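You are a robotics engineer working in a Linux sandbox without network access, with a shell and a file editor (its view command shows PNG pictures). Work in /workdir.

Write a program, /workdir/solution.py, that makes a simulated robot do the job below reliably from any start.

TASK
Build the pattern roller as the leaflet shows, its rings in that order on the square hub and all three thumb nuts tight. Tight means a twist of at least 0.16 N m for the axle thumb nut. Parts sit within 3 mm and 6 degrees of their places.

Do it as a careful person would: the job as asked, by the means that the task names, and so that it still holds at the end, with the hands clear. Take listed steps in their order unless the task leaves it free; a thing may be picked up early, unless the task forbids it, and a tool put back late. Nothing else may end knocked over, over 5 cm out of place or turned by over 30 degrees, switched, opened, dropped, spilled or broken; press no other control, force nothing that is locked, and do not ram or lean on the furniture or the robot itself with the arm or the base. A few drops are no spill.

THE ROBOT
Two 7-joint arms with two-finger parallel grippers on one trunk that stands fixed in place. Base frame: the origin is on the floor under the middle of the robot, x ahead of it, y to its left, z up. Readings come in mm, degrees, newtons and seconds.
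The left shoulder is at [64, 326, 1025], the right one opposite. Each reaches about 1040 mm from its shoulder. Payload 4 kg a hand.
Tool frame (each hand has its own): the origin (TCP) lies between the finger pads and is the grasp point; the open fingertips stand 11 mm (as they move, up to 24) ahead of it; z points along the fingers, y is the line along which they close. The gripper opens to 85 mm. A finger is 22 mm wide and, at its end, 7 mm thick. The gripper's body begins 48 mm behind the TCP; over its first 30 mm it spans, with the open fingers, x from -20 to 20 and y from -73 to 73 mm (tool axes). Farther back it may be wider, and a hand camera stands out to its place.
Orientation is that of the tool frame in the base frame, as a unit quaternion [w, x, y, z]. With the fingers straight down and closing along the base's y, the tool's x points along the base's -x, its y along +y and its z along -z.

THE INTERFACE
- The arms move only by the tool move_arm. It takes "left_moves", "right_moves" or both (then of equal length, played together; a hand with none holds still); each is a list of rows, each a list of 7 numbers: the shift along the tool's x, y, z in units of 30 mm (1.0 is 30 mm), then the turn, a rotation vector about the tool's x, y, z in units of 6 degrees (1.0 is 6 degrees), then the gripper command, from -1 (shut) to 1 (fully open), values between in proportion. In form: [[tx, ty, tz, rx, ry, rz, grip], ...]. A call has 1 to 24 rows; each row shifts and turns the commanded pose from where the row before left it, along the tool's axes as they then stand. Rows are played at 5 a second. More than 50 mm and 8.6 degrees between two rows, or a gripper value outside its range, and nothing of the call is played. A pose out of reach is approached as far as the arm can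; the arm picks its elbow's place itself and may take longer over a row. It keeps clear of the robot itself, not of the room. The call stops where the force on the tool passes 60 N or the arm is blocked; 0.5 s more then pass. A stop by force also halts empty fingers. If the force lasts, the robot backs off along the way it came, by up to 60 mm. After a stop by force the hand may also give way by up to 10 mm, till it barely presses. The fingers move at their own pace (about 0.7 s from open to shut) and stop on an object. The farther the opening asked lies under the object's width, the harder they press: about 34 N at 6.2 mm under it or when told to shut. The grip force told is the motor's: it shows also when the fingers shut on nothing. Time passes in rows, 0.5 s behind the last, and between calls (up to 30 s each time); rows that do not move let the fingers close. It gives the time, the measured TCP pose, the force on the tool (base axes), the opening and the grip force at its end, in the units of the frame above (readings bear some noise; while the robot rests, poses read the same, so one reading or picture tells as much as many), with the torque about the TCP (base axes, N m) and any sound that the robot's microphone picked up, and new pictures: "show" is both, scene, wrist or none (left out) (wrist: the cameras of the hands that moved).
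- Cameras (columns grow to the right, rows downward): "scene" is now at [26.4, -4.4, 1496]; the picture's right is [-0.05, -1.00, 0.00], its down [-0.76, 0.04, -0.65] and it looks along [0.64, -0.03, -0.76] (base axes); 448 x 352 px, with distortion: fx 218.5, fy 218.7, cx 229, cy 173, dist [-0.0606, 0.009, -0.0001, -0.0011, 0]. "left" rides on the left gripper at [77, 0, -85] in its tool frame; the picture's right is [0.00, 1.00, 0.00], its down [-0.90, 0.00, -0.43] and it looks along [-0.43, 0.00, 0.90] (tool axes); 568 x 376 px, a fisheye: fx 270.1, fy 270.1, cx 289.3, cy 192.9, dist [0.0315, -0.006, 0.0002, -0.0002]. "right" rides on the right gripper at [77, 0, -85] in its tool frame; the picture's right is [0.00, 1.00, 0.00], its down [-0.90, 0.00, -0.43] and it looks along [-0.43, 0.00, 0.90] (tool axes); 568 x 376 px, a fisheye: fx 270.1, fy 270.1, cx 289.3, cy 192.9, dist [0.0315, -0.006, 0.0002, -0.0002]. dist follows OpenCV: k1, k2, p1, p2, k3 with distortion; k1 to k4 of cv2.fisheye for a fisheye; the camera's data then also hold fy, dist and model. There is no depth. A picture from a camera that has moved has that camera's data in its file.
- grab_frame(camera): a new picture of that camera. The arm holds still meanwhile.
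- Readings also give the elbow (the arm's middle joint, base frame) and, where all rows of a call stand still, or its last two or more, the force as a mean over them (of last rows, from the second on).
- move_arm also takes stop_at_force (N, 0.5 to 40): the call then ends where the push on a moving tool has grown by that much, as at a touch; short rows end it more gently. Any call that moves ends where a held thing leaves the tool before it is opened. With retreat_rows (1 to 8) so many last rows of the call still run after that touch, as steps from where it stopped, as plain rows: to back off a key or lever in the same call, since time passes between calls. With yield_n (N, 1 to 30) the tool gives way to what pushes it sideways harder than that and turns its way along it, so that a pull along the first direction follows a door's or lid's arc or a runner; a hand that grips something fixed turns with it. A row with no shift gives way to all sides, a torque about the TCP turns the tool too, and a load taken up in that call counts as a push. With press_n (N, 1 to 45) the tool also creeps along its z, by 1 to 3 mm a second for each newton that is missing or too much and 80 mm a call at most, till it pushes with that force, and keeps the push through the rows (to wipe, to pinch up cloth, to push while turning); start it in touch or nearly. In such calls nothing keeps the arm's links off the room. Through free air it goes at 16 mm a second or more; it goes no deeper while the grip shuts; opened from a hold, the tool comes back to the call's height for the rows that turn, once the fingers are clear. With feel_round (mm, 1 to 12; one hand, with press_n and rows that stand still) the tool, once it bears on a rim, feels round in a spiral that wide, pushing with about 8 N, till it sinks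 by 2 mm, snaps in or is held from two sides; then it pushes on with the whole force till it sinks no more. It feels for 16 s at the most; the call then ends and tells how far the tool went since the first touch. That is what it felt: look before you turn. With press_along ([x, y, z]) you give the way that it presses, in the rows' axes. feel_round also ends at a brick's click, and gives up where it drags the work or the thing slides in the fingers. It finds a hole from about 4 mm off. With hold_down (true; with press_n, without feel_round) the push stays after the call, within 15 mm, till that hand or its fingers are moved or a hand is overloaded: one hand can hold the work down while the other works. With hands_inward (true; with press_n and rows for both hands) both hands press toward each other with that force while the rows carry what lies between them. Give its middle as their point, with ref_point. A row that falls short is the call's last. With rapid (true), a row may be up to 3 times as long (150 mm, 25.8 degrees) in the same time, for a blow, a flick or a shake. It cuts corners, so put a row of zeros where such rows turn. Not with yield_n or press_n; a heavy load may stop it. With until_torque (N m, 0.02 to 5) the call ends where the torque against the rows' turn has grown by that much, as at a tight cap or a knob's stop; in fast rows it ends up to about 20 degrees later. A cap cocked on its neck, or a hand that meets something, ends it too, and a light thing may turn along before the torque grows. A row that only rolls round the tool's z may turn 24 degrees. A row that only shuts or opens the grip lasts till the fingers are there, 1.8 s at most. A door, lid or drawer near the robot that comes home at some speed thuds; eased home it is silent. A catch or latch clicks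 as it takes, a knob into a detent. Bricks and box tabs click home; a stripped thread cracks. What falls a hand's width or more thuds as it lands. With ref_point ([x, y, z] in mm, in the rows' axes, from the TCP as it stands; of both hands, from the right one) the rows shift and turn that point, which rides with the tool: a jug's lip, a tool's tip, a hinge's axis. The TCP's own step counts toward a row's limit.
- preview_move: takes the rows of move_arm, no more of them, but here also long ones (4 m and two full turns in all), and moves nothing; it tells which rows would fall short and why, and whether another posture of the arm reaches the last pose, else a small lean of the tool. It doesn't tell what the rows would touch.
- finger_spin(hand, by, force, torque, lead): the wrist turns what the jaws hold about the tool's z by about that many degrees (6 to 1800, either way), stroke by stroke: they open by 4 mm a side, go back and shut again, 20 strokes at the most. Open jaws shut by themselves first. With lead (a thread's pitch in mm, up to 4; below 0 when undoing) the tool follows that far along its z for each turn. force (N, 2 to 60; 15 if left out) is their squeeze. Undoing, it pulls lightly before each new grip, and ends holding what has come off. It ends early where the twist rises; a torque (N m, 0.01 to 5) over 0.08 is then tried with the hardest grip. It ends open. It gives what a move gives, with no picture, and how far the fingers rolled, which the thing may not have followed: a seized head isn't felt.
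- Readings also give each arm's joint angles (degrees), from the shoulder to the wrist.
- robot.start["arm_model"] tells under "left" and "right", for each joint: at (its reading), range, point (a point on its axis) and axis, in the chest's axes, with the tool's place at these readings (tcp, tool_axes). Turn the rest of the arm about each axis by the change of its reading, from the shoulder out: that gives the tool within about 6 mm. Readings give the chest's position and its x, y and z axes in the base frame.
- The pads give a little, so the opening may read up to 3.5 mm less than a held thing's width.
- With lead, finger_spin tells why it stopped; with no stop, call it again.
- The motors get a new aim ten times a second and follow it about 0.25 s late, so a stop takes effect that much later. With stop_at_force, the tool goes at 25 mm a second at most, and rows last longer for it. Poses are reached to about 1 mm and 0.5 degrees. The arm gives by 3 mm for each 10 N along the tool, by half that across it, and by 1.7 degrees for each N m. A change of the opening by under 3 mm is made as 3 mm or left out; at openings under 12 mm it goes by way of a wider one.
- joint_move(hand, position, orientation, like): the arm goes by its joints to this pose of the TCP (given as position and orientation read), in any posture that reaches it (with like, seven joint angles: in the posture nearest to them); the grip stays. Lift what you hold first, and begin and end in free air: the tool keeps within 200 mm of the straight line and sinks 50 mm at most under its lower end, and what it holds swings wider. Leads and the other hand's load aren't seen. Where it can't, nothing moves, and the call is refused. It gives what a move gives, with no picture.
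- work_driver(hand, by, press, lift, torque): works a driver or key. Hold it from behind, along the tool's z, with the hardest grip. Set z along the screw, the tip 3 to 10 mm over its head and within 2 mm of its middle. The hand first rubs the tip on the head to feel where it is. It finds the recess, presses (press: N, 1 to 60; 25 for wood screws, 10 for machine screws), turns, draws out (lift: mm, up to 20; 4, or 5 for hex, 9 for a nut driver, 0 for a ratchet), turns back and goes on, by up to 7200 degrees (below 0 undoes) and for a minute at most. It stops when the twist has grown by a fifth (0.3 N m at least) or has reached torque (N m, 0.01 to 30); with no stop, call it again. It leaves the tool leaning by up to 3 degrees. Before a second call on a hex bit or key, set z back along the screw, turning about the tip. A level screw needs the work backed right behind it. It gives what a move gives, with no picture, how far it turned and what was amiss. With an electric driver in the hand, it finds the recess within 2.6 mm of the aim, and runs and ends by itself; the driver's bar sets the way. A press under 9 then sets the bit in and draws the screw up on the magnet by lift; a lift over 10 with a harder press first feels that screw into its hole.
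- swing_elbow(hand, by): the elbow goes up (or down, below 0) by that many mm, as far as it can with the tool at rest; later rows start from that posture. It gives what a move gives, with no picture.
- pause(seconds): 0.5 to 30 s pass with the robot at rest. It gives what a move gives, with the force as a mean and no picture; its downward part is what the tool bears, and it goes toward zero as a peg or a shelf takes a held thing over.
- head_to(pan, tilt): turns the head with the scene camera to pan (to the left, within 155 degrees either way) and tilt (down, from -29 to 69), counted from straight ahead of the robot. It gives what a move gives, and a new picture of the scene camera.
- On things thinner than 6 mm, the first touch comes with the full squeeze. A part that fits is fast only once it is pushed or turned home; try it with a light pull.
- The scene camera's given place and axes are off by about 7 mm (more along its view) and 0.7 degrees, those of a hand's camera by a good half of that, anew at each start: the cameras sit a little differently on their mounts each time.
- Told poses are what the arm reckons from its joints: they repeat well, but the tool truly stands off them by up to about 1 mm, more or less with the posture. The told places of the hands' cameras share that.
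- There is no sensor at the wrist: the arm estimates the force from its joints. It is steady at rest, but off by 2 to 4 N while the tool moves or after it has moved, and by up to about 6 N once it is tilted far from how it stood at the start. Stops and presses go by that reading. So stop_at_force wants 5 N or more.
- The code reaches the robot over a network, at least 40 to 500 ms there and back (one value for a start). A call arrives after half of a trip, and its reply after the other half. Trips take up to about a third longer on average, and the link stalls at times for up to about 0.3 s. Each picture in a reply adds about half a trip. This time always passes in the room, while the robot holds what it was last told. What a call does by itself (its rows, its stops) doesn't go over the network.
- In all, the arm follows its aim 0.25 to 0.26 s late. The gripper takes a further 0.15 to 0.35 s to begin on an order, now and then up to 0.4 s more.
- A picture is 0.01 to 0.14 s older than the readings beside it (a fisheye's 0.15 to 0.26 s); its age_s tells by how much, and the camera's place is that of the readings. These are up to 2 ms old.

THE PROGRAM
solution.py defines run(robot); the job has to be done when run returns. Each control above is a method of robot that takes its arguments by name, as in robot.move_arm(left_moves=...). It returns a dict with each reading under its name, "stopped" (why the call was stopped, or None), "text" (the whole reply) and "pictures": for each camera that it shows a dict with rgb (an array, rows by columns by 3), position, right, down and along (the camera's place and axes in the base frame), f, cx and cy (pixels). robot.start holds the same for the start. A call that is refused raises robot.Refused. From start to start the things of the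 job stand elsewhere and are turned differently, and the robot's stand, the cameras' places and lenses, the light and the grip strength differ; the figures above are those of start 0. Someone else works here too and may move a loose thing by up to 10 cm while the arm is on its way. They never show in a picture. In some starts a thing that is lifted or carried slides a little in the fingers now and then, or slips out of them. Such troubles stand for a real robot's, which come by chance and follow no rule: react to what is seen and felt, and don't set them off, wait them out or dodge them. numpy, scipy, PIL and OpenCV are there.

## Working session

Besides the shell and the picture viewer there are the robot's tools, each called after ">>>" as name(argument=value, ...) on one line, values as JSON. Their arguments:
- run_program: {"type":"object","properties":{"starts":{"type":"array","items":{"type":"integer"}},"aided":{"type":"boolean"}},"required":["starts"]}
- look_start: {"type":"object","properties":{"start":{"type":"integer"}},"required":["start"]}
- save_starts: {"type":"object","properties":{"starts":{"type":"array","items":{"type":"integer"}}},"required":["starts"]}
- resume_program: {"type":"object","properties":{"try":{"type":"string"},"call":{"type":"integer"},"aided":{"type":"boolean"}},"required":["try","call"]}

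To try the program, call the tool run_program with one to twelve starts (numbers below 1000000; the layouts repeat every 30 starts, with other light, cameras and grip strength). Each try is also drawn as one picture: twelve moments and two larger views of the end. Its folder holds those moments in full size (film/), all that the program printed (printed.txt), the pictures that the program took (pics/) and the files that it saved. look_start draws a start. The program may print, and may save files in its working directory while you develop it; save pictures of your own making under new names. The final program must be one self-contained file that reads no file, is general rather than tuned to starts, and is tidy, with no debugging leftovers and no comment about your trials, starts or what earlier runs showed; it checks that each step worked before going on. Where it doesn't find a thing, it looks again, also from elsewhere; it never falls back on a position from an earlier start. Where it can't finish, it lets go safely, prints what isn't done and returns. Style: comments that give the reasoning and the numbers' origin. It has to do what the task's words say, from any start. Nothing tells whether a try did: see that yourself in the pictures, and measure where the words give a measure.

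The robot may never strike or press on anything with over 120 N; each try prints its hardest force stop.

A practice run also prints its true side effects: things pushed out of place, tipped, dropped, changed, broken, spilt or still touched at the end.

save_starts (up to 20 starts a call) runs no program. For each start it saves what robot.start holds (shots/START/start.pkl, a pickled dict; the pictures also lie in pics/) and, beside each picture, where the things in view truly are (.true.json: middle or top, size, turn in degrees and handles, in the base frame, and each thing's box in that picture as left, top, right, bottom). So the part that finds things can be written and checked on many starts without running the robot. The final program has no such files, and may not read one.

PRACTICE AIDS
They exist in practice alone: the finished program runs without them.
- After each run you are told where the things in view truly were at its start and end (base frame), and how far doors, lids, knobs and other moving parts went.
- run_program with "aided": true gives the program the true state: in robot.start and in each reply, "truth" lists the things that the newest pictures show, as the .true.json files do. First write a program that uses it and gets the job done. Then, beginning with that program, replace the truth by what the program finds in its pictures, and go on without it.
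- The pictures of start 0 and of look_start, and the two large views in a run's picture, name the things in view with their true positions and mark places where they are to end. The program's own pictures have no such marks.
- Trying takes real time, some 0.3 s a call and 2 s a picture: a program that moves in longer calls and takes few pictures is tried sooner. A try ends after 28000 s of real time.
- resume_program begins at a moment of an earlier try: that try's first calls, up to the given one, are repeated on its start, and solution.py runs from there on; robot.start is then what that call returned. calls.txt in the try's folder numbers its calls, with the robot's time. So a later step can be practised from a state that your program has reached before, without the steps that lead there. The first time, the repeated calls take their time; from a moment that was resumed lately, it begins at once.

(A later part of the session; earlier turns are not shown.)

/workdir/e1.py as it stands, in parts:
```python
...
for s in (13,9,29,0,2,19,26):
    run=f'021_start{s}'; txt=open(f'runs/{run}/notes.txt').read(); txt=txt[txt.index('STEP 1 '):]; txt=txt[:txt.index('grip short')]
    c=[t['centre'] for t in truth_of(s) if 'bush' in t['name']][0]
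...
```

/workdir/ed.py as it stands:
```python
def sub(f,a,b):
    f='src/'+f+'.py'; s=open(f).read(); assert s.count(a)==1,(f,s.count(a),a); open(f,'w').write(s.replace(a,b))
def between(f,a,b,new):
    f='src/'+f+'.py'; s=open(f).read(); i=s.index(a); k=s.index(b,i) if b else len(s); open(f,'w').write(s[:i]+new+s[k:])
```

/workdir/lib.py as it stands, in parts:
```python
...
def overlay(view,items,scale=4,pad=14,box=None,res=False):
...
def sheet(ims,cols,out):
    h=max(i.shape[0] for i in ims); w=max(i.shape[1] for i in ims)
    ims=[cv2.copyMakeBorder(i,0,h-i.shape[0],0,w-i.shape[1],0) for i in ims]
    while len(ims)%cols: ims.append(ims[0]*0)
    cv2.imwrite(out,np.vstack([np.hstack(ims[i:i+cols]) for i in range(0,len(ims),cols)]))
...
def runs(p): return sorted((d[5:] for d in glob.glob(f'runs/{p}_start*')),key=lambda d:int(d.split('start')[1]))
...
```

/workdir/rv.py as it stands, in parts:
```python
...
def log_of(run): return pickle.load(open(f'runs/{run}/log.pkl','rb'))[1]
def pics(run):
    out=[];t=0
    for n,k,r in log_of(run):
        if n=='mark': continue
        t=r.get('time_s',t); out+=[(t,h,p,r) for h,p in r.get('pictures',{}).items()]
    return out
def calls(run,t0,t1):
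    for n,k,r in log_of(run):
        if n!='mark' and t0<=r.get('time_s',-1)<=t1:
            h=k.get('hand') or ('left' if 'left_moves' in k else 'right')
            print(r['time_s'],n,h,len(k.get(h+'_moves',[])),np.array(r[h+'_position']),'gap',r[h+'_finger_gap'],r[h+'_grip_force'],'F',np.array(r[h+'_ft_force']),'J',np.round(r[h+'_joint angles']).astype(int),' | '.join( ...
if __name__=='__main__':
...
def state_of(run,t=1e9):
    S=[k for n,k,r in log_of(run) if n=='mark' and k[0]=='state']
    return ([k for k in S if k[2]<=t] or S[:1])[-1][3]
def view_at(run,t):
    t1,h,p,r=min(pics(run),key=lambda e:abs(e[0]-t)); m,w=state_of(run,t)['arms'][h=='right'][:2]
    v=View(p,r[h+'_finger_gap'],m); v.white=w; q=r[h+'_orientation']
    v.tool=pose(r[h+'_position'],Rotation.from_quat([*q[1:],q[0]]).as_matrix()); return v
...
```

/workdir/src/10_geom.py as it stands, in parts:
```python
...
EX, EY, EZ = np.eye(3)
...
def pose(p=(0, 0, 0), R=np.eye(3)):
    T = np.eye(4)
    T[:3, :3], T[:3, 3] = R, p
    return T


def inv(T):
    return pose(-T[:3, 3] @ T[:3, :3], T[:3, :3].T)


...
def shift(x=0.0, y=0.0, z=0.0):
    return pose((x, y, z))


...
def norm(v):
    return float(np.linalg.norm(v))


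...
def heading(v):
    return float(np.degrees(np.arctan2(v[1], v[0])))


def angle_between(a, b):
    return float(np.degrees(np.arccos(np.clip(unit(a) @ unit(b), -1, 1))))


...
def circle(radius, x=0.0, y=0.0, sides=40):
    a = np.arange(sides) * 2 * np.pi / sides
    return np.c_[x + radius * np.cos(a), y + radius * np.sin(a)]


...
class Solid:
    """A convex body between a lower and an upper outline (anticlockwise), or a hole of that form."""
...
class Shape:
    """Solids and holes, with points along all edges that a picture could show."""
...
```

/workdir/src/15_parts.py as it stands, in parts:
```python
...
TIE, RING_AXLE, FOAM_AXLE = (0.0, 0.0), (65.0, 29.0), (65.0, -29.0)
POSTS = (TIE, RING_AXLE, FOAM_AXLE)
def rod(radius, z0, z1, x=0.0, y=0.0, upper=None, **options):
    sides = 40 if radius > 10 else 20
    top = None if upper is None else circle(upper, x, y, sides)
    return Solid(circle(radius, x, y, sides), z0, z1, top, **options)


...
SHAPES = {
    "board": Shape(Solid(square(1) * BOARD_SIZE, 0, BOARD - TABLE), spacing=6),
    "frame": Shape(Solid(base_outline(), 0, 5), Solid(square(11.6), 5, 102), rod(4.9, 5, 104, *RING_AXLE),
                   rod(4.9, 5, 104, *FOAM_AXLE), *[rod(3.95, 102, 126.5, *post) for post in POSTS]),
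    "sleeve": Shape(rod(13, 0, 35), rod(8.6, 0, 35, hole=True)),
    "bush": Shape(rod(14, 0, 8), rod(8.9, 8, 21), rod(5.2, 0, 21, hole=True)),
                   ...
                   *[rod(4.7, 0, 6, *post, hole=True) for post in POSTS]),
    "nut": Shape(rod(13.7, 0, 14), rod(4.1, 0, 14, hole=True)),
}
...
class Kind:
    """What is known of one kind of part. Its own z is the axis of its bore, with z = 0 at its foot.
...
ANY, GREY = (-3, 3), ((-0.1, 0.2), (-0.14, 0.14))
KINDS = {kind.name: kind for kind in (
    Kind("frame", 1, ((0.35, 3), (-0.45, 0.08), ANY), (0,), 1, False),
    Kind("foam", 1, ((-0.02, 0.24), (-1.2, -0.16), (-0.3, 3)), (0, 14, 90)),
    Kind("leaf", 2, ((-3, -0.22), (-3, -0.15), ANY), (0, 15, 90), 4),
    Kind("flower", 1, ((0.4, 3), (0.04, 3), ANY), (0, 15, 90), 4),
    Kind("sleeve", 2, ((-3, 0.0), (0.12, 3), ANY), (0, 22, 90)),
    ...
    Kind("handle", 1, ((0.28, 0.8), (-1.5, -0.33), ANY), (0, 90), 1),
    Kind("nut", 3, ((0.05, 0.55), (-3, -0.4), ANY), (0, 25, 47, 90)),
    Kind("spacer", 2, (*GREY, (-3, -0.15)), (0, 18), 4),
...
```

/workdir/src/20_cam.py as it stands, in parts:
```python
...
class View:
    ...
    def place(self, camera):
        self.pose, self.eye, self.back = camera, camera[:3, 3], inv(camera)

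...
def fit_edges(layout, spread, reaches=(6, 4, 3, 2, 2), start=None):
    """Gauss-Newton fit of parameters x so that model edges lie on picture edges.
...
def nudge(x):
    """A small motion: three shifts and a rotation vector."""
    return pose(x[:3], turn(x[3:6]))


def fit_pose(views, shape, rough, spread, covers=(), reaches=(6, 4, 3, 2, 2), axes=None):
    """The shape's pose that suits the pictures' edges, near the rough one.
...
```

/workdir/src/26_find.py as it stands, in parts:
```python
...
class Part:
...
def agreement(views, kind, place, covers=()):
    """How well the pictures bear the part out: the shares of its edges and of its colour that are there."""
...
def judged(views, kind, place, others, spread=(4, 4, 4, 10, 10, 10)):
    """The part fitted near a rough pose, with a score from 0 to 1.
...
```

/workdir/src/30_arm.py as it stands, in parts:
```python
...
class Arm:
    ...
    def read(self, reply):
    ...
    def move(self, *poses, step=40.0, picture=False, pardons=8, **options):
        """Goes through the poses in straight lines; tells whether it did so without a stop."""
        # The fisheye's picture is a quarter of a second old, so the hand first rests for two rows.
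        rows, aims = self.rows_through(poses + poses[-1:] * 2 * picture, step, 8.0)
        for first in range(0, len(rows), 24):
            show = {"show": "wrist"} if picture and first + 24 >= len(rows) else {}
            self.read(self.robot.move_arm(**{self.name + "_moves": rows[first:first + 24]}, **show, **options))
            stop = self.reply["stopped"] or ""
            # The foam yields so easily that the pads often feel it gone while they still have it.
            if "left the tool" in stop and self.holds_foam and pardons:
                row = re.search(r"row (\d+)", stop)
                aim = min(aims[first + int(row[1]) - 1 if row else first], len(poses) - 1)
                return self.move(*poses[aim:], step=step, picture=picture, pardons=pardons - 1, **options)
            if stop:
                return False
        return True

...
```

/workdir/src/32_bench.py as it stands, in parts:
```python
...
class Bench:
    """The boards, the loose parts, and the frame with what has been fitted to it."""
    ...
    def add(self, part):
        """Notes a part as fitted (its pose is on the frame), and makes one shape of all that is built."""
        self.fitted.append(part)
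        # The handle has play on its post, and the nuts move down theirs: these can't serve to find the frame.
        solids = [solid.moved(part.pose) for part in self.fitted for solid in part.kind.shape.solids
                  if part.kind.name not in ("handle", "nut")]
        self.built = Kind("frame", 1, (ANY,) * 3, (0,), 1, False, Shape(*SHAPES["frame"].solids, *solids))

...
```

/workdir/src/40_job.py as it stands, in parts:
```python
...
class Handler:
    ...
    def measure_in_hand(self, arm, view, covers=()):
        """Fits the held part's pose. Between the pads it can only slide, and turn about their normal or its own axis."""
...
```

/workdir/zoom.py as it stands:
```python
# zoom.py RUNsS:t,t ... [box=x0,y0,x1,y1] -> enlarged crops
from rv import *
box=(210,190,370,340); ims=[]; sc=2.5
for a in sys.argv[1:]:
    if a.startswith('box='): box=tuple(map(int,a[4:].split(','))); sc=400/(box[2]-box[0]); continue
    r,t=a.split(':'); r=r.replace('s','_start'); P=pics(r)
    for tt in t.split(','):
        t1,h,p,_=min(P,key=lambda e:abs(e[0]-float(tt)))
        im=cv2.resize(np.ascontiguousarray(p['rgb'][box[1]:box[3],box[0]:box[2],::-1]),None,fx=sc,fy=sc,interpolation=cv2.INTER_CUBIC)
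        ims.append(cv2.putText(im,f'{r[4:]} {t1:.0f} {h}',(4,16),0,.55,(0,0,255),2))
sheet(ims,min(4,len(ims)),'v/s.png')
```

View /workdir/v/s.png

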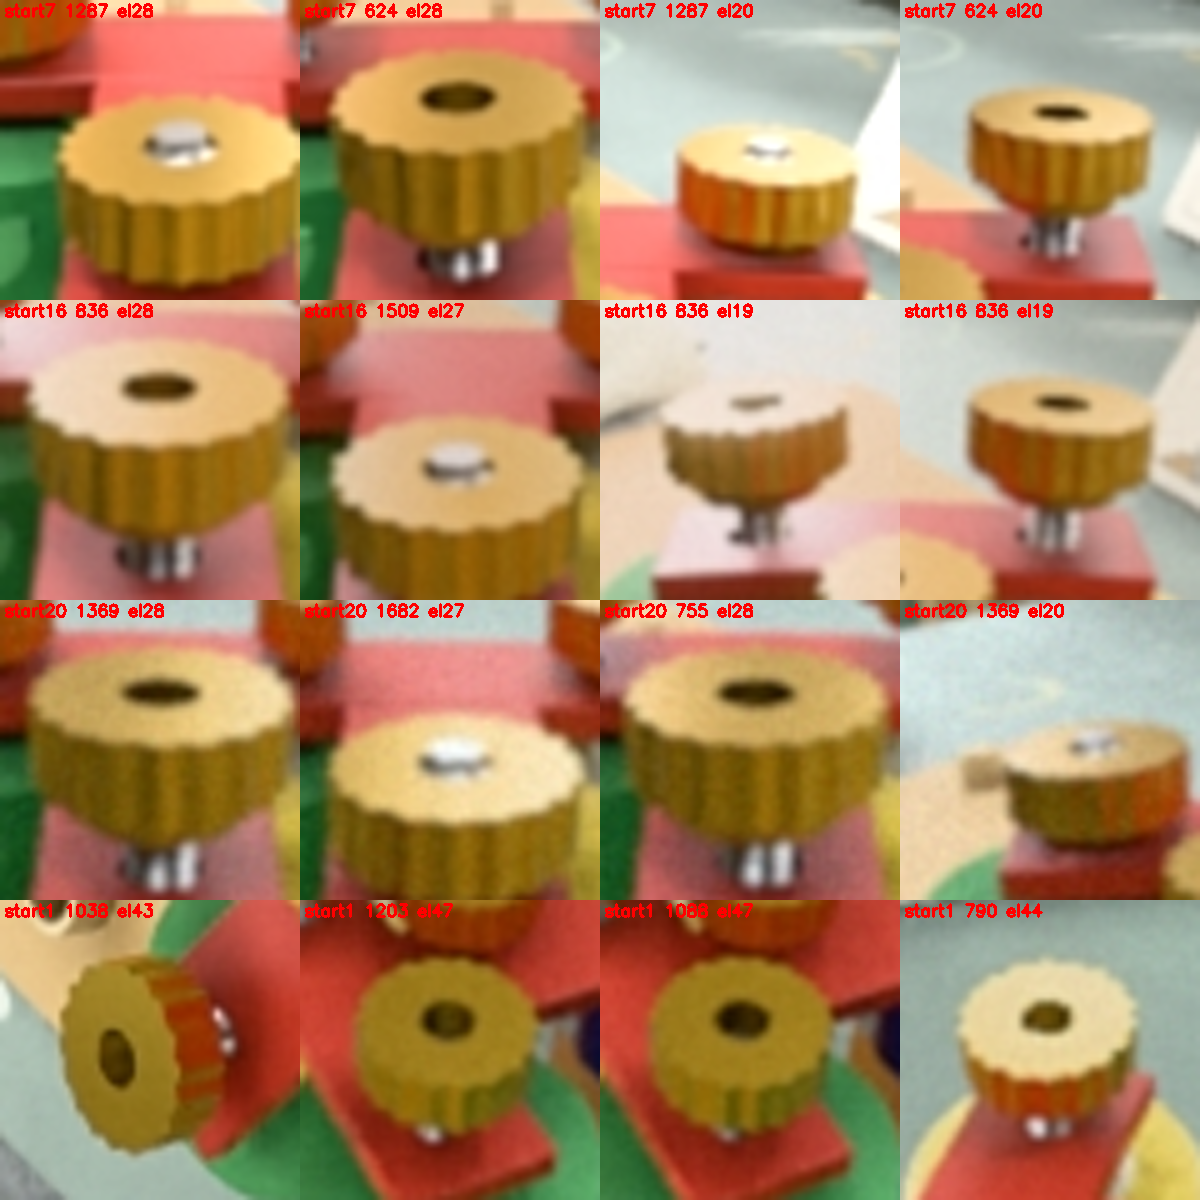

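```bash
cd /workdir && cat > nd.py <<'E'
from rv import *
np.set_printoptions(precision=2,suppress=True,linewidth=200)
def nut(R,h,r,b,H=14): return Shape(rod(R,h,H),Solid(circle(r,sides=40),0,h),rod(b,0,H,hole=True),spacing=.8)
ims=[]
def dims(views,place,x0=(13.6,5,9,4.1),spread=(3,3,3,.01,.01)):
    def layout(x):
        s=nut(*(np.array(x0)+x[5:])); P=place@shift(z=7)@nudge(np.r_[x[:5],0])@shift(z=-7)
        return [(v,s,v.back@P,()) for v in views]
    x,C=fit_edges(layout,[*spread,.5,1,1,.3],(5,3,2,2))
    print(x[:5],np.array(x0)+x[5:],np.sqrt(np.diag(C))[5:])
    v,s,rel,_=layout(x)[-1]; ims.append(overlay(v,[(s,rel,())],300))
for run in ['025_start7','025_start16','025_start20','025_start10']:
    t0=[k[2] for n,k,r in log_of(run) if n=='mark' and k[0]=='state' and k[1]==2][0]
    P=[t for t,h,p,r in pics(run) if t>t0+.5][:2]; S=state_of(run,t0+1)
    V=[view_at(run,t) for t in P]
    for post in (TIE,RING_AXLE):
        pl=S['frame']@shift(*post,118.5); pl=fit_pose(V[1:],nut(13.6,5,9,4.1),pl,(3,3,3,0,0,0))
        dims(V[1:],pl)
sheet(ims,4,'v/s.png')
E
rm -f v/s.png; python3 nd.py
```

```text
[0.03 0.02 0.01 0.   0.  ] [13.59  4.35  9.04  4.  ] [0.22 0.31 0.45 0.18]
[ 0.09  0.03 -0.01  0.   -0.  ] [13.62  4.38  8.89  4.05] [0.2  0.26 0.34 0.24]
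[ 0.57  0.02 -0.22 -0.   -0.  ] [13.69  4.64  8.89  3.9 ] [0.22 0.3  0.45 0.19]
[ 0.43  0.08 -0.12  0.   -0.  ] [13.61  4.61  8.82  4.07] [0.21 0.34 0.39 0.25]
[ 0.52  0.03 -0.19  0.    0.  ] [13.66  4.59  8.87  3.93] [0.22 0.31 0.48 0.19]
[ 0.38  0.07 -0.04  0.   -0.  ] [13.67  4.64  8.78  4.13] [0.22 0.34 0.42 0.25]
[-0.02  0.01  0.04  0.    0.  ] [13.58  4.48  9.18  4.04] [0.21 0.34 0.41 0.17]
[-0.08 -0.03  0.06  0.    0.  ] [13.56  4.48  9.02  4.06] [0.2  0.29 0.38 0.24]
```

View /workdir/v/s.png

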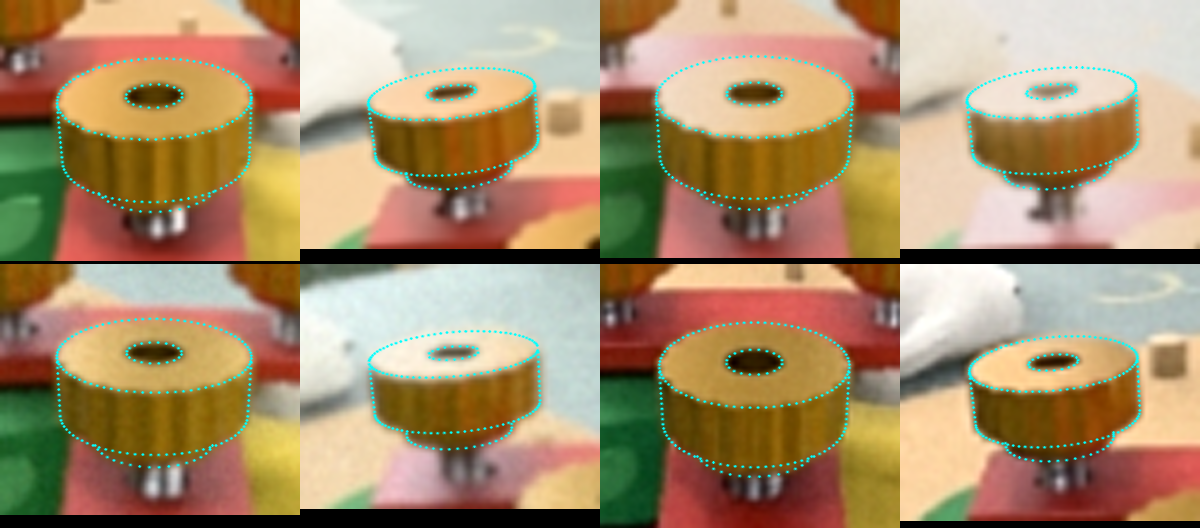

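```bash
cd /workdir && sed -n '/STEP fit the nut/,/STEP tighten/p' runs/025_start25/notes.txt | cut -c1-150 | grep -v "frame s" | head -60; grep -A3 "TROUBLE" runs/025_start25/notes.txt | tail -24 | cut -c1-120; for s in 10 13 6; do echo == $s; sed -n '/STEP fit the foam/,/STEP fit the bush/p' runs/025_start$s/notes.txt | cut -c1-150; done
```

```text
611 STEP fit the nut on the foam axle at 118.5 mm
611  plan nut right cost 1.4 at [ 644. -278.  754.] tilt 42 pick az67/l-3s19 put az13/l35
615   look nut s0.61 moved 1.0 0.7
618   look nut s0.83 moved 2.0 0.9
622   grip True gap 27.5 42.0N F[-1.9  0.6  5.2] 
627   hand s0.63 [-2.6 -0.1 -5. ] [-0.  -9.6  0. ]
633   lower h125.9/118.5 off[0. 0.] F[-0.4  1.4  3.3] stopped in row 7
633   hand s0.81 [ 0.5 -0.2  0.2] [-0.   1.4  0. ]
637   lower h126.5/118.5 off[0.9 0. ] F[ 0.5 -0.3  4.1] stopped in row 7
641   lower h117.5/118.5 off[0.5 0.8] F[-2.6 -0.5  7. ] 
645   confirm 0.65 0.86 dz 1.8 yaw 0.0
645 STEP fit the nut on the ring axle at 118.5 mm
645  plan nut right cost 2.0 at [ 524. -566.  750.] tilt 14 pick az-95/l10 put az25/l24
651   look nut s0.22 moved 3.9 13.6
651 TROUBLE the nut is no longer where it was
698 stock 0.50 nut72 nut60
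698  plan nut right cost 0.7 at [ 526. -554.  751.] tilt 17 pick az-93/l7 put az41/l24
718   look nut s0.87 moved 4.3 17.4
718  plan nut right cost 0.6 at [ 526. -558.  751.] tilt 0 pick az-90/l24 put az30/l24
721   look nut s0.88 moved 1.1 0.0
724   look nut s0.86 moved 0.8 5.5
728   grip True gap 27.5 41.4N F[0.  0.2 6.3] 
737   hand s0.70 [-2.2 -0.4 -0.7] [-0.  -9.4 -0. ]
741   lower h125.8/118.5 off[0. 0.] F[-0.5  0.9  4.6] stopped in row 6
741   hand s0.66 [ 0.  -0.1 -0.2] [-0.  -0.3  0. ]
746   lower h126.2/118.5 off[0.9 0. ] F[-1.2  1.7  4.4] stopped in row 7
749   lower h126.2/118.5 off[0.5 0.8] F[-2.3  1.1  4.5] stopped in row 7
752   lower h126.0/118.5 off[-0.4  0.8] F[-1.1  1.2  3.7] stopped in row 6
756   lower h117.9/118.5 off[-0.9  0. ] F[-1.7  1.4  7.2] 
761   confirm 0.83 0.99 dz 1.5 yaw 0.0
761 STEP fit the nut on the tie post at 118.5 mm
761  plan nut right cost 2.9 at [ 509. -486.  747.] tilt 0 pick az-3/l-15 put az16/l-15
766   look nut s0.83 moved 1.9 12.2
766  plan nut right cost 1.2 at [ 510. -486.  752.] tilt 12 pick az-8/l24 put az26/l12
769   look nut s0.83 moved 1.1 12.2
769  plan nut right cost 1.1 at [ 510. -486.  751.] tilt 0 pick az0/l24 put az19/l24
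772   look nut s0.82 moved 1.2 0.5
775   look nut s0.68 moved 2.4 4.0
779   grip True gap 27.2 42.1N F[-1.9  1.   5.6] 
785   hand s0.58 [ 1.5 -0.3 -9.9] [-0.1  2.8 -0. ]
790   lower h122.9/118.5 off[0. 0.] F[-0.5  1.1  5.6] stopped in row 1
795   confirm 0.38 0.00 dz -1.6 yaw 0.0
795 TROUBLE the nut isn't seen at its seat
847 stock 0.49 nut67
847  plan nut right cost 0.8 at [ 616. -265.  747.] tilt 0 pick az90/l24 put az17/l24
857   look nut s0.92 moved 1.0 0.2
859   look nut s0.83 moved 0.9 0.0
864   grip True gap 27.2 41.6N F[1.3 0.6 3.4] 
870   hand s0.66 [ 0.9 -0.2 -5.4] [-0.  -9.2 -0. ]
874   lower h122.4/118.5 off[0. 0.] F[-0.7  0.2  4. ] stopped in row 1
879   confirm 0.09 0.00 dz -5.6 yaw 0.0
879 TROUBLE the nut isn't seen at its seat
936 stock 0.49 nut63
936  plan nut right cost 0.1 at [ 706. -162.  747.] tilt 0 pick az13/l24 put az16/l24
953   look nut s0.75 moved 1.7 1.0
956   look nut s0.69 moved 3.4 2.5
960   grip True gap 26.9 41.8N F[0.4 1.1 3.9] 
964   hand s0.58 [ 0.4 -0.3 -5.9] [-0.   0.1 -0. ]
969   lower h116.2/118.5 off[0. 0.] F[-0.7  1.2  3.9] 
974   confirm 0.61 0.98 dz -8.2 yaw 0.0
1170 stock 0.49 nut53
1170 STEP tighten the three nuts
1188   frame s0.74 [ 0.2 -0.5 -0.8] 61.3
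--
2314 TROUBLE a nut doesn't get tight
2380 TROUBLE the frame wasn't found
2460 stock 0.53
2475   frame s0.71 [-0.6  0.1 -0.5] 59.7
2477   frame s0.73 [ 0.1 -0.  -0. ] 59.7
--
3164 TROUBLE a nut doesn't get tight
3227 TROUBLE the frame wasn't found
3302 TROUBLE the frame wasn't found
3377 stock 0.50
3392   frame s0.67 [ 0.4  0.1 -0.6] 59.4
3394   frame s0.68 [ 0.  -0.4 -0.2] 59.5
--
4077 TROUBLE a nut doesn't get tight
4141 stock 0.49
4156   frame s0.69 [-0.1  0.4 -0.9] 59.0
4158   frame s0.69 [ 0.5 -0.3 -0.2] 59.1
--
4845 TROUBLE a nut doesn't get tight
Stopped: a nut doesn't get tight. Not done: tighten the three nuts; set the handle square
== 10
503 STEP fit the foam on the foam axle at 13 mm
503  plan foam left cost 0.2 at [821. 392. 787.] tilt 12 pick az-1/l33 put az-3/l45
515   look foam s0.85 moved 0.9 0.3
517   look foam s0.69 moved 1.9 0.3
522   grip True gap 47.5 1.1N F[2.2 0.3 2.2] 
524   hand s0.73 [ 0.2  0.6 -0.3] [-0.1 -3.9 -0.2]
530   hand s0.13 [-3.4 -0.4 -0.4] [  0.2 -15.6   0. ]
530 TROUBLE the foam isn't seen in the fingers
538   down [ 0.4 -0.8 -0.9] F[3.2 2.2 1.5] 
586 stock 0.67 sle87 pla77 han73 nut77 nut77 nut77 foa56 bus70
586  plan foam left cost 1.1 at [677. 233. 779.] tilt 85 pick az18/l-12s15 put az-33/l72
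604   look foam s0.68 moved 3.7 3.0
607   look foam s0.60 moved 2.3 1.5
612   grip True gap 47.9 2.3N F[-0.6 -0.3  0.8] 
615   hand s0.37 [-12.4  -0.3   3.9] [-0.9 -4.2 -0.4]
615 TROUBLE the foam isn't seen in the fingers
622   down [ 0.1  0.6 22.2] F[ 0.8 -0.5 -1.9] stopped in row 2 (left hand): the force on the tool changed by as much as was asked; the commanded pose 
676 stock 0.69 sle79 pla81 han74 nut80 nut80 nut82 bus71 foa62
676  plan foam left cost 1.2 at [679. 224. 779.] tilt 84 pick az14/l-12s15 put az-40/l72
693   look foam s0.74 moved 4.2 5.9
693  plan foam left cost 1.5 at [679. 222. 776.] tilt 90 pick az14/l45 put az-81/l-45
697   look foam s0.72 moved 0.8 4.5
699   look foam s0.41 moved 2.3 0.6
699 TROUBLE the foam is no longer where it was
750 stock 0.66 sle82 pla76 nut75 nut74 foa60 han68 nut68 bus70
750  plan foam left cost 1.7 at [680. 223. 776.] tilt 91 pick az15/l44 put az71/l-45
780   look foam s0.71 moved 0.8 4.9
783   look foam s0.55 moved 3.2 1.3
788   grip True gap 47.9 1.8N F[3.1 3.3 2.5] 
790   hand s0.78 [-1.4  0.6  0.2] [ 0.3 -6.2  0.1]
795   hand s0.82 [-0.7  0.7 -0.3] [ 0.2 -0.4  0. ]
798   down [0.8 0.6 0.5] F[ 2.1 -1.9  1. ] stopped in row 6 (left hand): the force on the tool changed by as much as was asked; the commanded pose now
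801  plan foam left cost 1.5 at [641. 241. 790.] tilt 0 pick az-16/l12 put az-16/l12
809   look foam s0.91 moved 2.5 0.0
811   look foam s0.66 moved 1.1 0.5
816   grip True gap 47.2 1.5N F[1.8 0.2 1.5] 
818   hand s0.59 [-0.8  0.2 -1.4] [ 0.  -0.6  0. ]
824   hand s0.70 [-0.   0.1  0.6] [-0.   0.2  0. ]
824   frame s0.75 [-1.4  1.   0.7] 59.6
837   lower h12.8/13 off[0. 0.] F[-0.7 -0.5  3.4] 
837   hand s0.72 [-0.1  0.   1.3] [-0.1 -1.8  0. ]
843   frame s0.76 [ 1.  -0.1  1.2] 60.5
843   confirm 0.94 0.98 dz -1.5 yaw 0.0
843 STEP fit the bush on the foam axle at 84 mm
== 13
393 STEP fit the foam on the foam axle at 13 mm
393  plan foam left cost 1.6 at [767. 247. 790.] tilt 0 pick az-10/l12 put az-28/l12
401   look foam s0.89 moved 3.1 3.0
404   look foam s0.80 moved 2.9 0.1
409   grip True gap 47.1 1.5N F[-0.6 -1.   2.9] 
411   hand s0.61 [-1.8  0.3  0.3] [-0.3  0.6 -0. ]
419   hand s0.32 [ 1.8 -1.3 -1. ] [-1.7 10.1  0.2]
419 TROUBLE the foam isn't seen in the fingers
428   down [-0.2 -0.3 -0.7] F[ 1.5 -0.9  0.6] 
474 stock 0.67 sle69 pla81 han68 nut68 nut68 nut69 bus77 foa70
474  plan foam left cost 1.5 at [661.  89. 790.] tilt 0 pick az-17/l12 put az-20/l12
498   look foam s0.94 moved 1.4 2.9
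500   look foam s0.01 moved 2.5 0.0
500 TROUBLE the foam is no longer where it was
554 stock 0.71 sle75 pla81 han72 nut81 nut70 bus75 foa69 nut75
554  plan foam left cost 1.8 at [752. 116. 790.] tilt 0 pick az-16/l12 put az-17/l12
576   look foam s0.91 moved 2.5 3.1
578   look foam s0.72 moved 2.6 0.4
584   grip True gap 48.0 0.7N F[-0.2  0.5  2.1] 
586   hand s0.63 [-2.1  0.2 -0.4] [-0.3 -0.7  0.1]
591   hand s0.68 [ 0.1 -0.1 -0.1] [-0.1  0.1  0.1]
591   frame s0.75 [-1.1  1.5  0.1] 57.0
604   lower h10.5/13 off[0. 0.] F[-0.2 -1.5  5.4] 
604   hand s0.56 [-1.3  0.3  5.8] [-0.1 -0.  -0. ]
613   frame s0.75 [ 0.4 -0.5  0.6] 57.9
613   confirm 0.96 0.94 dz -1.3 yaw 0.0
613 STEP fit the bush on the foam axle at 84 mm
== 6
362 STEP fit the foam on the foam axle at 13 mm
362  plan foam left cost 1.6 at [767. 374. 790.] tilt 0 pick az-3/l12 put az-18/l12
372   look foam s0.96 moved 3.3 4.8
374   look foam s0.66 moved 3.5 0.2
378   grip True gap 47.5 2.5N F[ 0.  -1.1  3.8] 
380   hand s0.59 [-0.7  0.9 -0.6] [0.  0.2 0. ]
387   hand s0.65 [-0.  -0.1  0.3] [-0.1  0.3 -0. ]
387   frame s0.69 [-0.3  0.7  0.1] 60.6
403   lower h11.4/13 off[0. 0.] F[-0.1  0.2  4.7] 
403   hand s0.64 [ 0.3 -0.  11.2] [ 0.6 -0.9 -0. ]
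410   lower h18.3/13 off[0.9 0. ] F[-0.2 -0.5 12.7] 
410   hand s0.67 [-0.3 -0.3  0.1] [-0.2 -3.3 -0. ]
413   lower h17.5/13 off[1.8 0. ] F[-4.6 -1.1 15.8] 
413   hand s0.67 [ 0.  -0.1 -0.3] [ 0.  -0.7  0. ]
416 TROUBLE the left arm fell short
455 stock 0.58 sle76 pla69 nut78 nut69 nut72 bus72 foa91 han67
455 STEP fit the bush on the foam axle at 84 mm
```

```bash
cd /workdir && rm -f v/s.png; python3 zoom.py box=150,90,430,370 025s4:515,518 025s10:524,530,607,615,699 025s13:411,419,500 025s6:403,413
```

```text
(no output)
```

View /workdir/v/s.png

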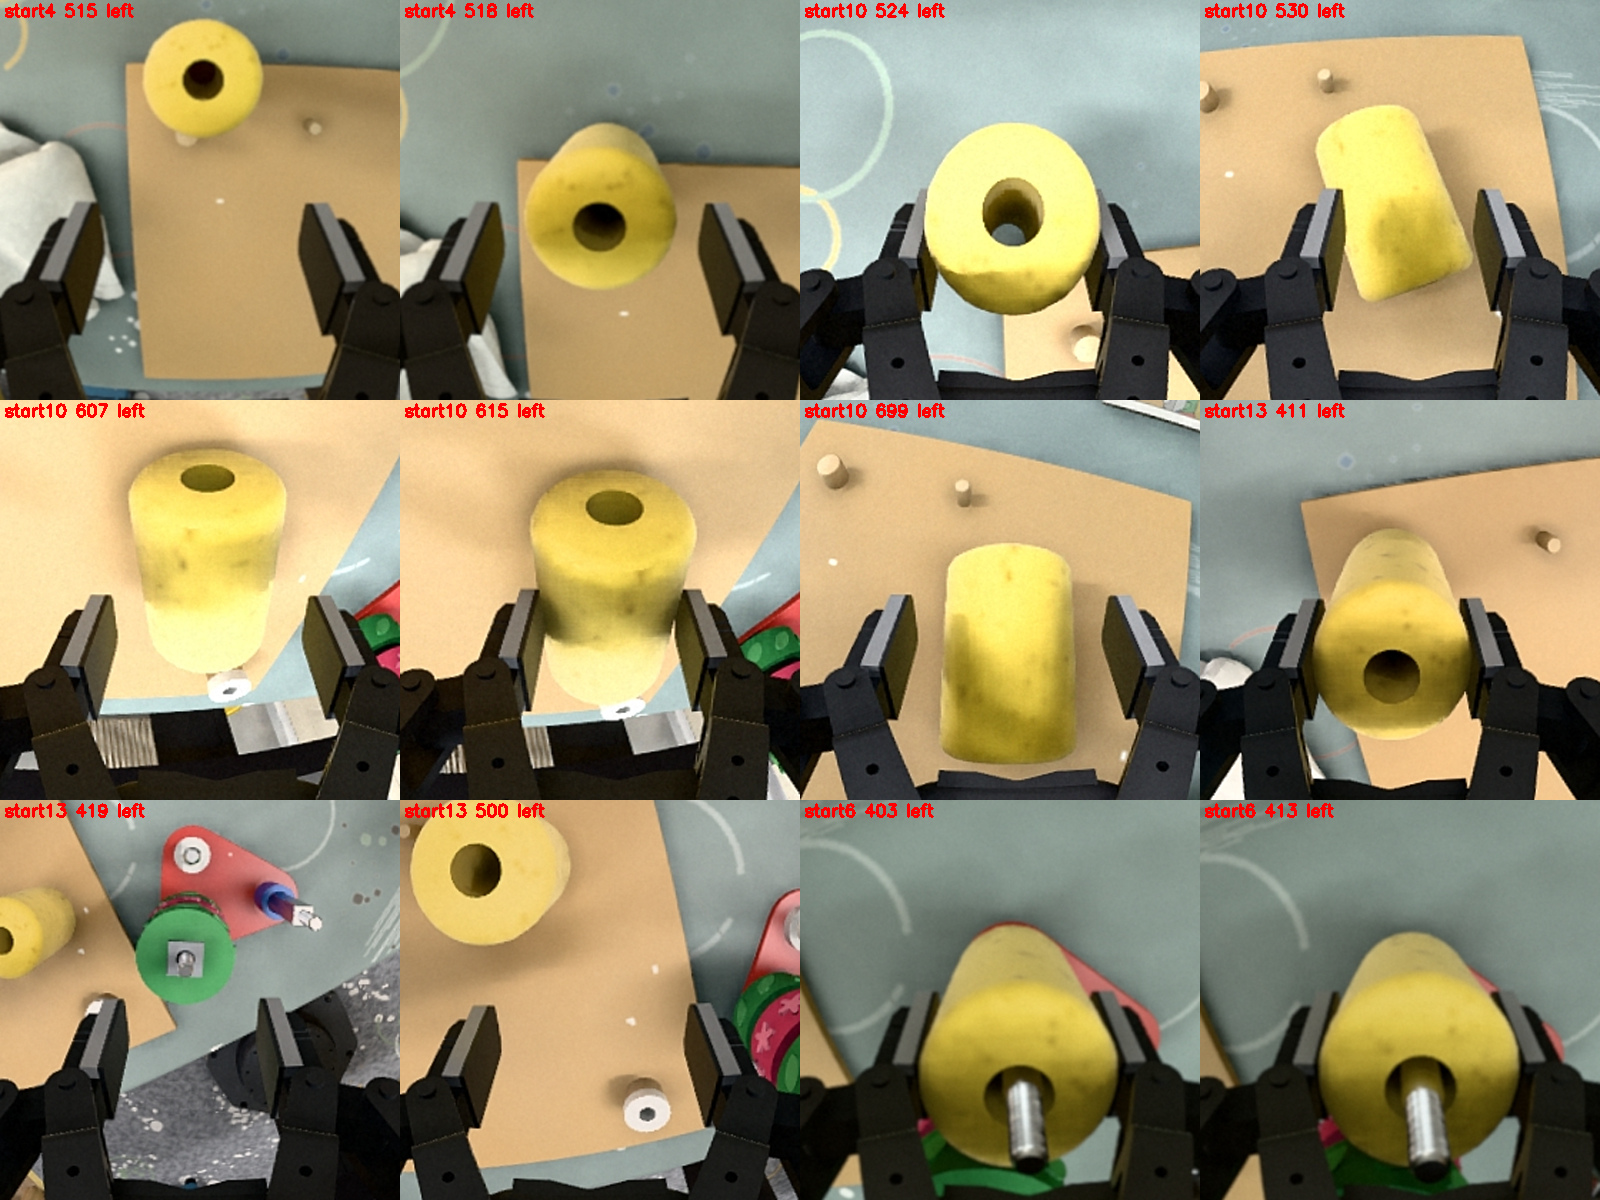

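```bash
cd /workdir && cp -r src src_bak2
python3 - <<'E'
from ed import *
sub('15_parts','"nut": Shape(rod(13.7, 0, 14), rod(4.1, 0, 14, hole=True)),','"nut": Shape(rod(9, 0, 4.5), rod(13.6, 4.5, 14), rod(4.05, 0, 14, hole=True)),')
sub('15_parts','Kind("nut", 3, ((0.05, 0.55), (-3, -0.4), ANY), (0, 25, 47, 90)),','Kind("nut", 3, ((0.05, 0.55), (-3, -0.4), ANY), (0, 25, 47, 90, 160), 0, False),')
E
cat > e5.py <<'E'
# replay close looks at a part: e5.py kind RUNsS:t1,t2 ...
from rv import *
import time
np.set_printoptions(precision=1,suppress=True,linewidth=200)
kind=KINDS[sys.argv[1]]; ims=[]
for a in sys.argv[2:]:
    r,t,xy=a.split(':'); r=r.replace('s','_start'); V=[view_at(r,float(x)) for x in t.split(',')]; S=state_of(r,float(t.split(',')[0]))
    xy=np.array(xy.split(','),float); pl=min([q for n,q in S['loose'] if n==kind.name],key=lambda q:norm(q[:2,3]-xy))
    for vs in ([V[:1],V] if len(V)>1 else [V]):
        t0=time.time(); P=judged(vs,kind,pl,[],(4,4,1.5,4,4,6)) if 'boards' not in judged.__code__.co_varnames else judged(vs,kind,pl,[],S['boards'],(4,4,1.5,4,4,6))
        ax=P.pose[:3,2]; print(a,len(vs),f'{P.score:.2f}',P.middle,f'tilt {angle_between(ax,EZ):.0f} az {heading(ax):.0f} from {angle_between(pl[:3,2],EZ):.0f}',[np.round(agreement([v],kind,P.pose),2).tolist() for v in vs],f'{time.time()-t0:.1f}s')
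    ims.append(overlay(V[-1],[(kind.shape,V[-1].back@P.pose,())],280))
sheet(ims,min(5,len(ims)),'v/s.png')
E
python3 e5.py nut 025s24:669,671:535,-199 025s24:694,697:520,-323 025s24:705,708:520,-323 025s24:779,782:520,-323 025s1:753,756:513,-101 025s1:769,771:513,-101 025s1:933,936:513,-101 025s25:615,618:644,-278 025s25:721,724:526,-558 025s25:772,775:510,-486
```

```text
025s24:669,671:535,-199 1 0.95 [ 534.5 -199.2  753.1] tilt 44 az 91 from 43 [[0.95, 0.99]] 0.0s
025s24:669,671:535,-199 2 0.92 [ 534.5 -199.4  752.5] tilt 42 az 91 from 43 [[0.95, 0.99], [0.89, 0.54]] 0.0s
025s24:694,697:520,-323 1 0.69 [ 519.8 -322.5  753.9] tilt 37 az -148 from 39 [[0.69, 0.96]] 0.0s
025s24:694,697:520,-323 2 0.77 [ 519.2 -323.3  752.1] tilt 34 az -164 from 39 [[0.78, 0.96], [0.77, 0.99]] 0.0s
025s24:705,708:520,-323 1 0.86 [ 519.5 -322.8  753.4] tilt 32 az -164 from 39 [[0.86, 0.99]] 0.0s
025s24:705,708:520,-323 2 0.87 [ 519.6 -323.7  751.2] tilt 30 az -175 from 39 [[0.87, 0.99], [0.86, 0.98]] 0.0s
025s24:779,782:520,-323 1 0.72 [ 517.7 -322.3  753.8] tilt 39 az -152 from 39 [[0.72, 0.97]] 0.0s
025s24:779,782:520,-323 2 0.83 [ 518.3 -322.   750.7] tilt 33 az -154 from 39 [[0.79, 0.97], [0.85, 0.99]] 0.0s
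025s1:753,756:513,-101 1 0.80 [ 514.3 -100.4  752.7] tilt 36 az 177 from 37 [[0.8, 0.99]] 0.0s
025s1:753,756:513,-101 2 0.80 [ 514.4 -100.   752.3] tilt 40 az 174 from 37 [[0.76, 0.99], [0.85, 0.97]] 0.0s
025s1:769,771:513,-101 1 0.83 [ 513.5 -100.9  753.4] tilt 41 az 174 from 37 [[0.83, 0.99]] 0.0s
025s1:769,771:513,-101 2 0.84 [ 513.4 -100.8  753.5] tilt 40 az 175 from 37 [[0.82, 0.99], [0.87, 0.96]] 0.0s
025s1:933,936:513,-101 1 0.80 [513.9 -99.8 752.7] tilt 36 az 176 from 37 [[0.8, 0.99]] 0.0s
025s1:933,936:513,-101 2 0.84 [ 514.2 -100.1  751.6] tilt 40 az 177 from 37 [[0.81, 0.99], [0.87, 0.99]] 0.0s
025s25:615,618:644,-278 1 0.71 [ 643.7 -277.2  754.1] tilt 41 az 91 from 42 [[0.89, 0.4]] 0.0s
025s25:615,618:644,-278 2 0.91 [ 643.8 -277.5  752.4] tilt 40 az 91 from 42 [[0.89, 0.4], [0.93, 0.86]] 0.0s
025s25:721,724:526,-558 1 0.90 [ 525.6 -557.7  750.6] tilt 0 az 81 from 17 [[0.9, 0.99]] 0.0s
025s25:721,724:526,-558 2 0.87 [ 525.5 -557.9  749.7] tilt 0 az 81 from 17 [[0.91, 0.99], [0.84, 0.87]] 0.0s
025s25:772,775:510,-486 1 0.91 [ 509.3 -486.7  746.8] tilt 1 az -21 from 0 [[0.91, 0.99]] 0.0s
025s25:772,775:510,-486 2 0.83 [ 510.1 -486.6  746.8] tilt 8 az -179 from 0 [[0.89, 0.99], [0.79, 0.99]] 0.0s
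```

```bash
cd /workdir && cat > e6.py <<'E'
# replay in-hand fits of nuts at the sight pose; compare with the heights where they stopped
from rv import *
import re
np.set_printoptions(precision=1,suppress=True,linewidth=200)
class A: pass
class H(Handler):
    def __init__(s): pass
    def note(s,*w): s.last=w[0]
def tool_at(run,t,h):
    r=min([r for n,k,r in log_of(run) if n=='move_arm'],key=lambda r:abs(r['time_s']-t)); q=r[h+'_orientation']
    return pose(r[h+'_position'],Rotation.from_quat([*q[1:],q[0]]).as_matrix())
import functools, rv
rv.log_of=log_of=functools.lru_cache(1)(rv.log_of)
ims=[]
for run in sum([runs(p) for p in sys.argv[1:]],[]):
    L=open(f'runs/{run}/notes.txt').read().split('\n'); post=None
    for i,l in enumerate(L):
        if 'STEP' in l: post=[p for p,n in zip(POSTS,('tie post','ring axle','foam axle')) if 'nut on the '+n in l]
        if post and ' hand s' in l and 'frame s' in L[i+1] and 'lower' in L[i+2]:
            t=float(l.split()[0]); v=view_at(run,t); S=state_of(run,t); h=min(pics(run),key=lambda e:abs(e[0]-t))[1]
            a=A(); a.pose=v.tool; a.load=Part(KINDS['nut'],np.eye(4)); a.check_load=lambda:None; a.gap=27.4
            a.in_hand=inv(v.tool)@S['frame']@shift(*post[0],139); j=H()
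            try: j.measure_in_hand(a,v)
            except Trouble: print(run,t,'not seen'); continue
            b=Bench(); b.fitted=[Part(KINDS[n],p) for n,p in S['fitted']]; b.add(b.fitted.pop())
            F=fit_pose([v],b.built.shape,S['frame'],(4,4,.7,0,0,4),[(SHAPES['nut'],a.pose@a.in_hand)],(9,6,4,3,2,2))
            low=[m for m in L[i+2:i+30] if 'lower' in m or 'confirm' in m or 'TROUBLE' in m]; low=low[:[k for k,m in enumerate(low) if 'lower' not in m][0]] if any('lower' not in m for m in low) else low
            out=[]
            for m in (low[:1]+low[-1:] if len(low)>1 else low):
                P=inv(F)@tool_at(run,float(m.split()[0]),h)@a.in_hand; out.append(f"{F[:3,:3]@(P[:3,3]-[*post[0],0])} t{angle_between(P[:3,2],EZ):.0f}")
            print(run[4:],int(t),h[0],l[l.index('s0'):][:32],'->',j.last[7:41],len(low),*out)
            ims.append(overlay(v,[(SHAPES['nut'],v.back@a.pose@a.in_hand,())],200))
sheet(ims[:40],8,'v/s.png')
E
rm -f v/s.png; python3 e6.py 025
```

```text
start1 656 r s0.70 [ 0.8  0.3 -0.7] [ 0.1 -0. -> s0.70 [-1.6 -0.3  0.4] [-0.   0.1  5 [  1.6   0.5 128.4] t1 [  0.9  -0.3 120.1] t2
start1 697 r s0.72 [ 0.3  0.4 -0.9] [ 0.1 -1. -> s0.53 [ 1.3 -0.6 -4.2] [-0.1 -0.1  5 [  1.3  -0.5 124.5] t1 [  0.9  -0.4 117.6] t2
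start1 960 l s0.59 [ 3.5  0.2 -5.8] [ 0.1 15. -> s0.54 [ 3.2 -0.5  0.1] [-0.1 18.7  1 [  1.9  -2.1 128.4] t3
start1 1048 r s0.56 [-1.7  0.1  0.3] [ 0.  -9. -> s0.57 [-1.5 -0.2 -4.8] [-0.1  0.1  1 [  2.1   2.8 122.6] t10
start6 635 r s0.61 [ 0.1  0.2 -5. ] [  0.  -1 -> s0.64 [-0.9  0.3 -0.1] [0.  0.5 0. 12 [  2.2   1.2 129.2] t12 [  1.1   3.5 127.9] t2
start6 748 r s0.69 [ 0.3 -0.  -0.9] [-0.  -0. -> s0.54 [-0.5 -0.7 -0.7] [-0.1  0.5  6 [  0.9   0.5 127.9] t2 [  1.   -1.1 119.5] t2
start6 789 r s0.67 [ 0.8 -0.1 -1.9] [-0.  0.  -> s0.65 [-2.2  0.3 -1.2] [0.1 2.5 0. 5 [  0.6   0.3 126.5] t2 [ -0.    0.9 119.5] t3
start7 540 r s0.67 [-0.6  0.1 -0.8] [ 0.  -0. -> s0.67 [-1.9  0.3 -2. ] [ 0.  -8.9  1 [ -1.5  -1.8 117.5] t8
start7 565 r s0.64 [-0.3  0.1 -4.1] [ 0.  -2. -> s0.58 [ 0.1 -0.6 -4.2] [-0.1 -1.9  6 [  0.6  -0.4 126.4] t1 [  0.2  -0.4 118.2] t1
start7 608 r s0.62 [-0.5 -0.1 -0.7] [-0.   0. -> s0.60 [-0.2 -0.2 -0.2] [-0.   0.2  1 [  0.7  -0.6 119.5] t1
start10 1020 r s0.47 [ 0.   0.5 -0.4] [ 0.1 -0. -> s0.59 [-0.4  0.6  0.3] [ 0.1 -0.8  1 [  1.2   1.1 120.3] t0
start10 1047 r s0.52 [ 0.8  0.6 -5.3] [ 0.1 -9. -> s0.62 [0.1 0.8 0.2] [ 0.1 -0.   0. 6 [  2.2   0.9 128.7] t9 [  0.8   0.2 127.4] t10
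start10 1094 r s0.44 [0.3 0.2 0.6] [0.  0.2 0.  -> s0.64 [ 2.2  0.9 -3.1] [ 0.1 -1.3  1 [ -0.8  -2.  118.7] t2
start12 585 r s0.72 [ 0.1 -0.2 -1.3] [-0.  -1. -> s0.72 [-0.4 -0.3  0.5] [-0.   0.3  5 [  0.2   0.  128.2] t2 [  0.2   0.9 120.7] t2
start12 622 r s0.68 [-0.3 -0.  -1.5] [ 0.  -0. -> s0.68 [-1.1  0.5 -1. ] [0.1 0.7 0. 5 [  1.5   1.4 129.4] t1 [  0.    1.  121.2] t3
start12 658 r s0.62 [ 0.3 -0.  -0.7] [-0.  0.  -> s0.66 [ 0.9 -0.1 -0.7] [-0.   0.6  1 [  0.   -0.3 120.3] t0
start13 974 r s0.56 [ 2.   0.5 -4.9] [ 0.1 -1. -> s0.48 [ 0.3  0.6 -0.7] [0.1 0.7 0. 5 [  1.8   0.7 129.1] t2 [  0.3   1.1 120.7] t2
start13 1102 r s0.52 [ 0.3  0.6 -5.8] [ 0.1 -0. -> s0.55 [-0.8  0.6 -5.1] [ 0.1 -0.1  5 [  1.5   0.9 129.6] t1 [  0.    0.9 120.9] t2
start13 1360 r s0.56 [ 3.7  1.  -9.6] [0.3 7.   -> s0.67 [ 0.9  0.3 -5.9] [ 0.  10.1  6 [  2.3   1.7 130.5] t3 [  1.    0.4 122. ] t5
025_start16 683.0 not seen
start16 728 r s0.59 [ 2.   0.4 -4. ] [ 0.1 -1. -> s0.60 [1.1 0.6 0. ] [ 0.1 -0.1  0. 15 [  2.4   0.8 128.2] t2 [ -3.2  -3.5 116.6] t2
start16 802 r s0.58 [ 1.4  0.5 -5. ] [ 0.1 -0. -> s0.60 [-1.1  0.5 -0.7] [0.1 1.9 0. 5 [  1.4   0.1 127.8] t3 [  0.1  -0.1 119.3] t2
start20 629 r s0.74 [-0.3 -0.  -1.1] [-0.   0. -> s0.65 [-0.9 -0.4 -4.8] [-0.1 -9.7  5 [ -2.2  -2.2 123. ] t10 [ -2.6  -2.6 116.2] t10
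start20 674 r s0.70 [ 0.3 -0.  -1. ] [-0.  -1. -> s0.60 [ 1.  -0.7  0.2] [-0.1  0.3  6 [  1.4  -0.1 128.5] t1 [ -0.9  -0.9 119.9] t2
start20 723 r s0.61 [-0.3 -0.2 -1.5] [-0.  -8. -> s0.63 [ 1.  -0.1 -1.5] [-0. -1. -0 4 [  1.    0.4 126.2] t8 [  0.3   0.6 118.8] t5
start24 655 r s0.70 [-0.5  0.1 -0.9] [ 0.  -1. -> s0.65 [-0.2  0.1 -0.7] [0.  1.4 0. 1 [  1.1   0.5 120. ] t3
start24 681 r s0.76 [-0.6  0.2 -0.8] [ 0.   0. -> s0.78 [-0.5  0.2 -0.7] [ 0.  -0.6  1 [  0.3  -0.3 121.7] t1
start25 627 r s0.63 [-2.6 -0.1 -5. ] [-0.  -9. -> s0.66 [-2.2 -0.2 -0.9] [-0.   0.9  3 [  1.8   0.3 129. ] t11 [  1.8   1.6 120.3] t9
start25 737 r s0.70 [-2.2 -0.4 -0.7] [-0.  -9. -> s0.63 [-3.7  0.6 -0.1] [  0.1 -18. 5 [ -2.5  -1.2 125.3] t9 [ -2.5  -1.5 117.5] t9
start25 785 r s0.58 [ 1.5 -0.3 -9.9] [-0.1  2. -> s0.57 [-0.   0.2 -5.4] [ 0. 10.  0 1 [  2.9   1.4 128.2] t7
start25 870 r s0.66 [ 0.9 -0.2 -5.4] [-0.  -9. -> s0.63 [ 2.5 -0.2 -3.7] [ -0.  -11. 1 [ -0.8  -0.1 122.6] t2
start25 964 r s0.58 [ 0.4 -0.3 -5.9] [-0.   0. -> s0.54 [ 1.5 -0.5 -4.5] [-0.1 -0.6  1 [  0.4  -1.4 117.2] t1
start27 726 r s0.70 [ 0.2  0.1 -0.2] [ 0.  -0. -> s0.67 [ 1.  -0.   0.3] [ 0. -0. -0 5 [  0.2  -1.  127.7] t0 [ -1.3   0.6 119.5] t1
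start27 768 r s0.74 [-0.1  0.2 -0.4] [ 0.  -1. -> s0.73 [0.  0.3 0.6] [ 0. -1.  0.] 1 [ -0.7  -0.4 119.6] t1
```

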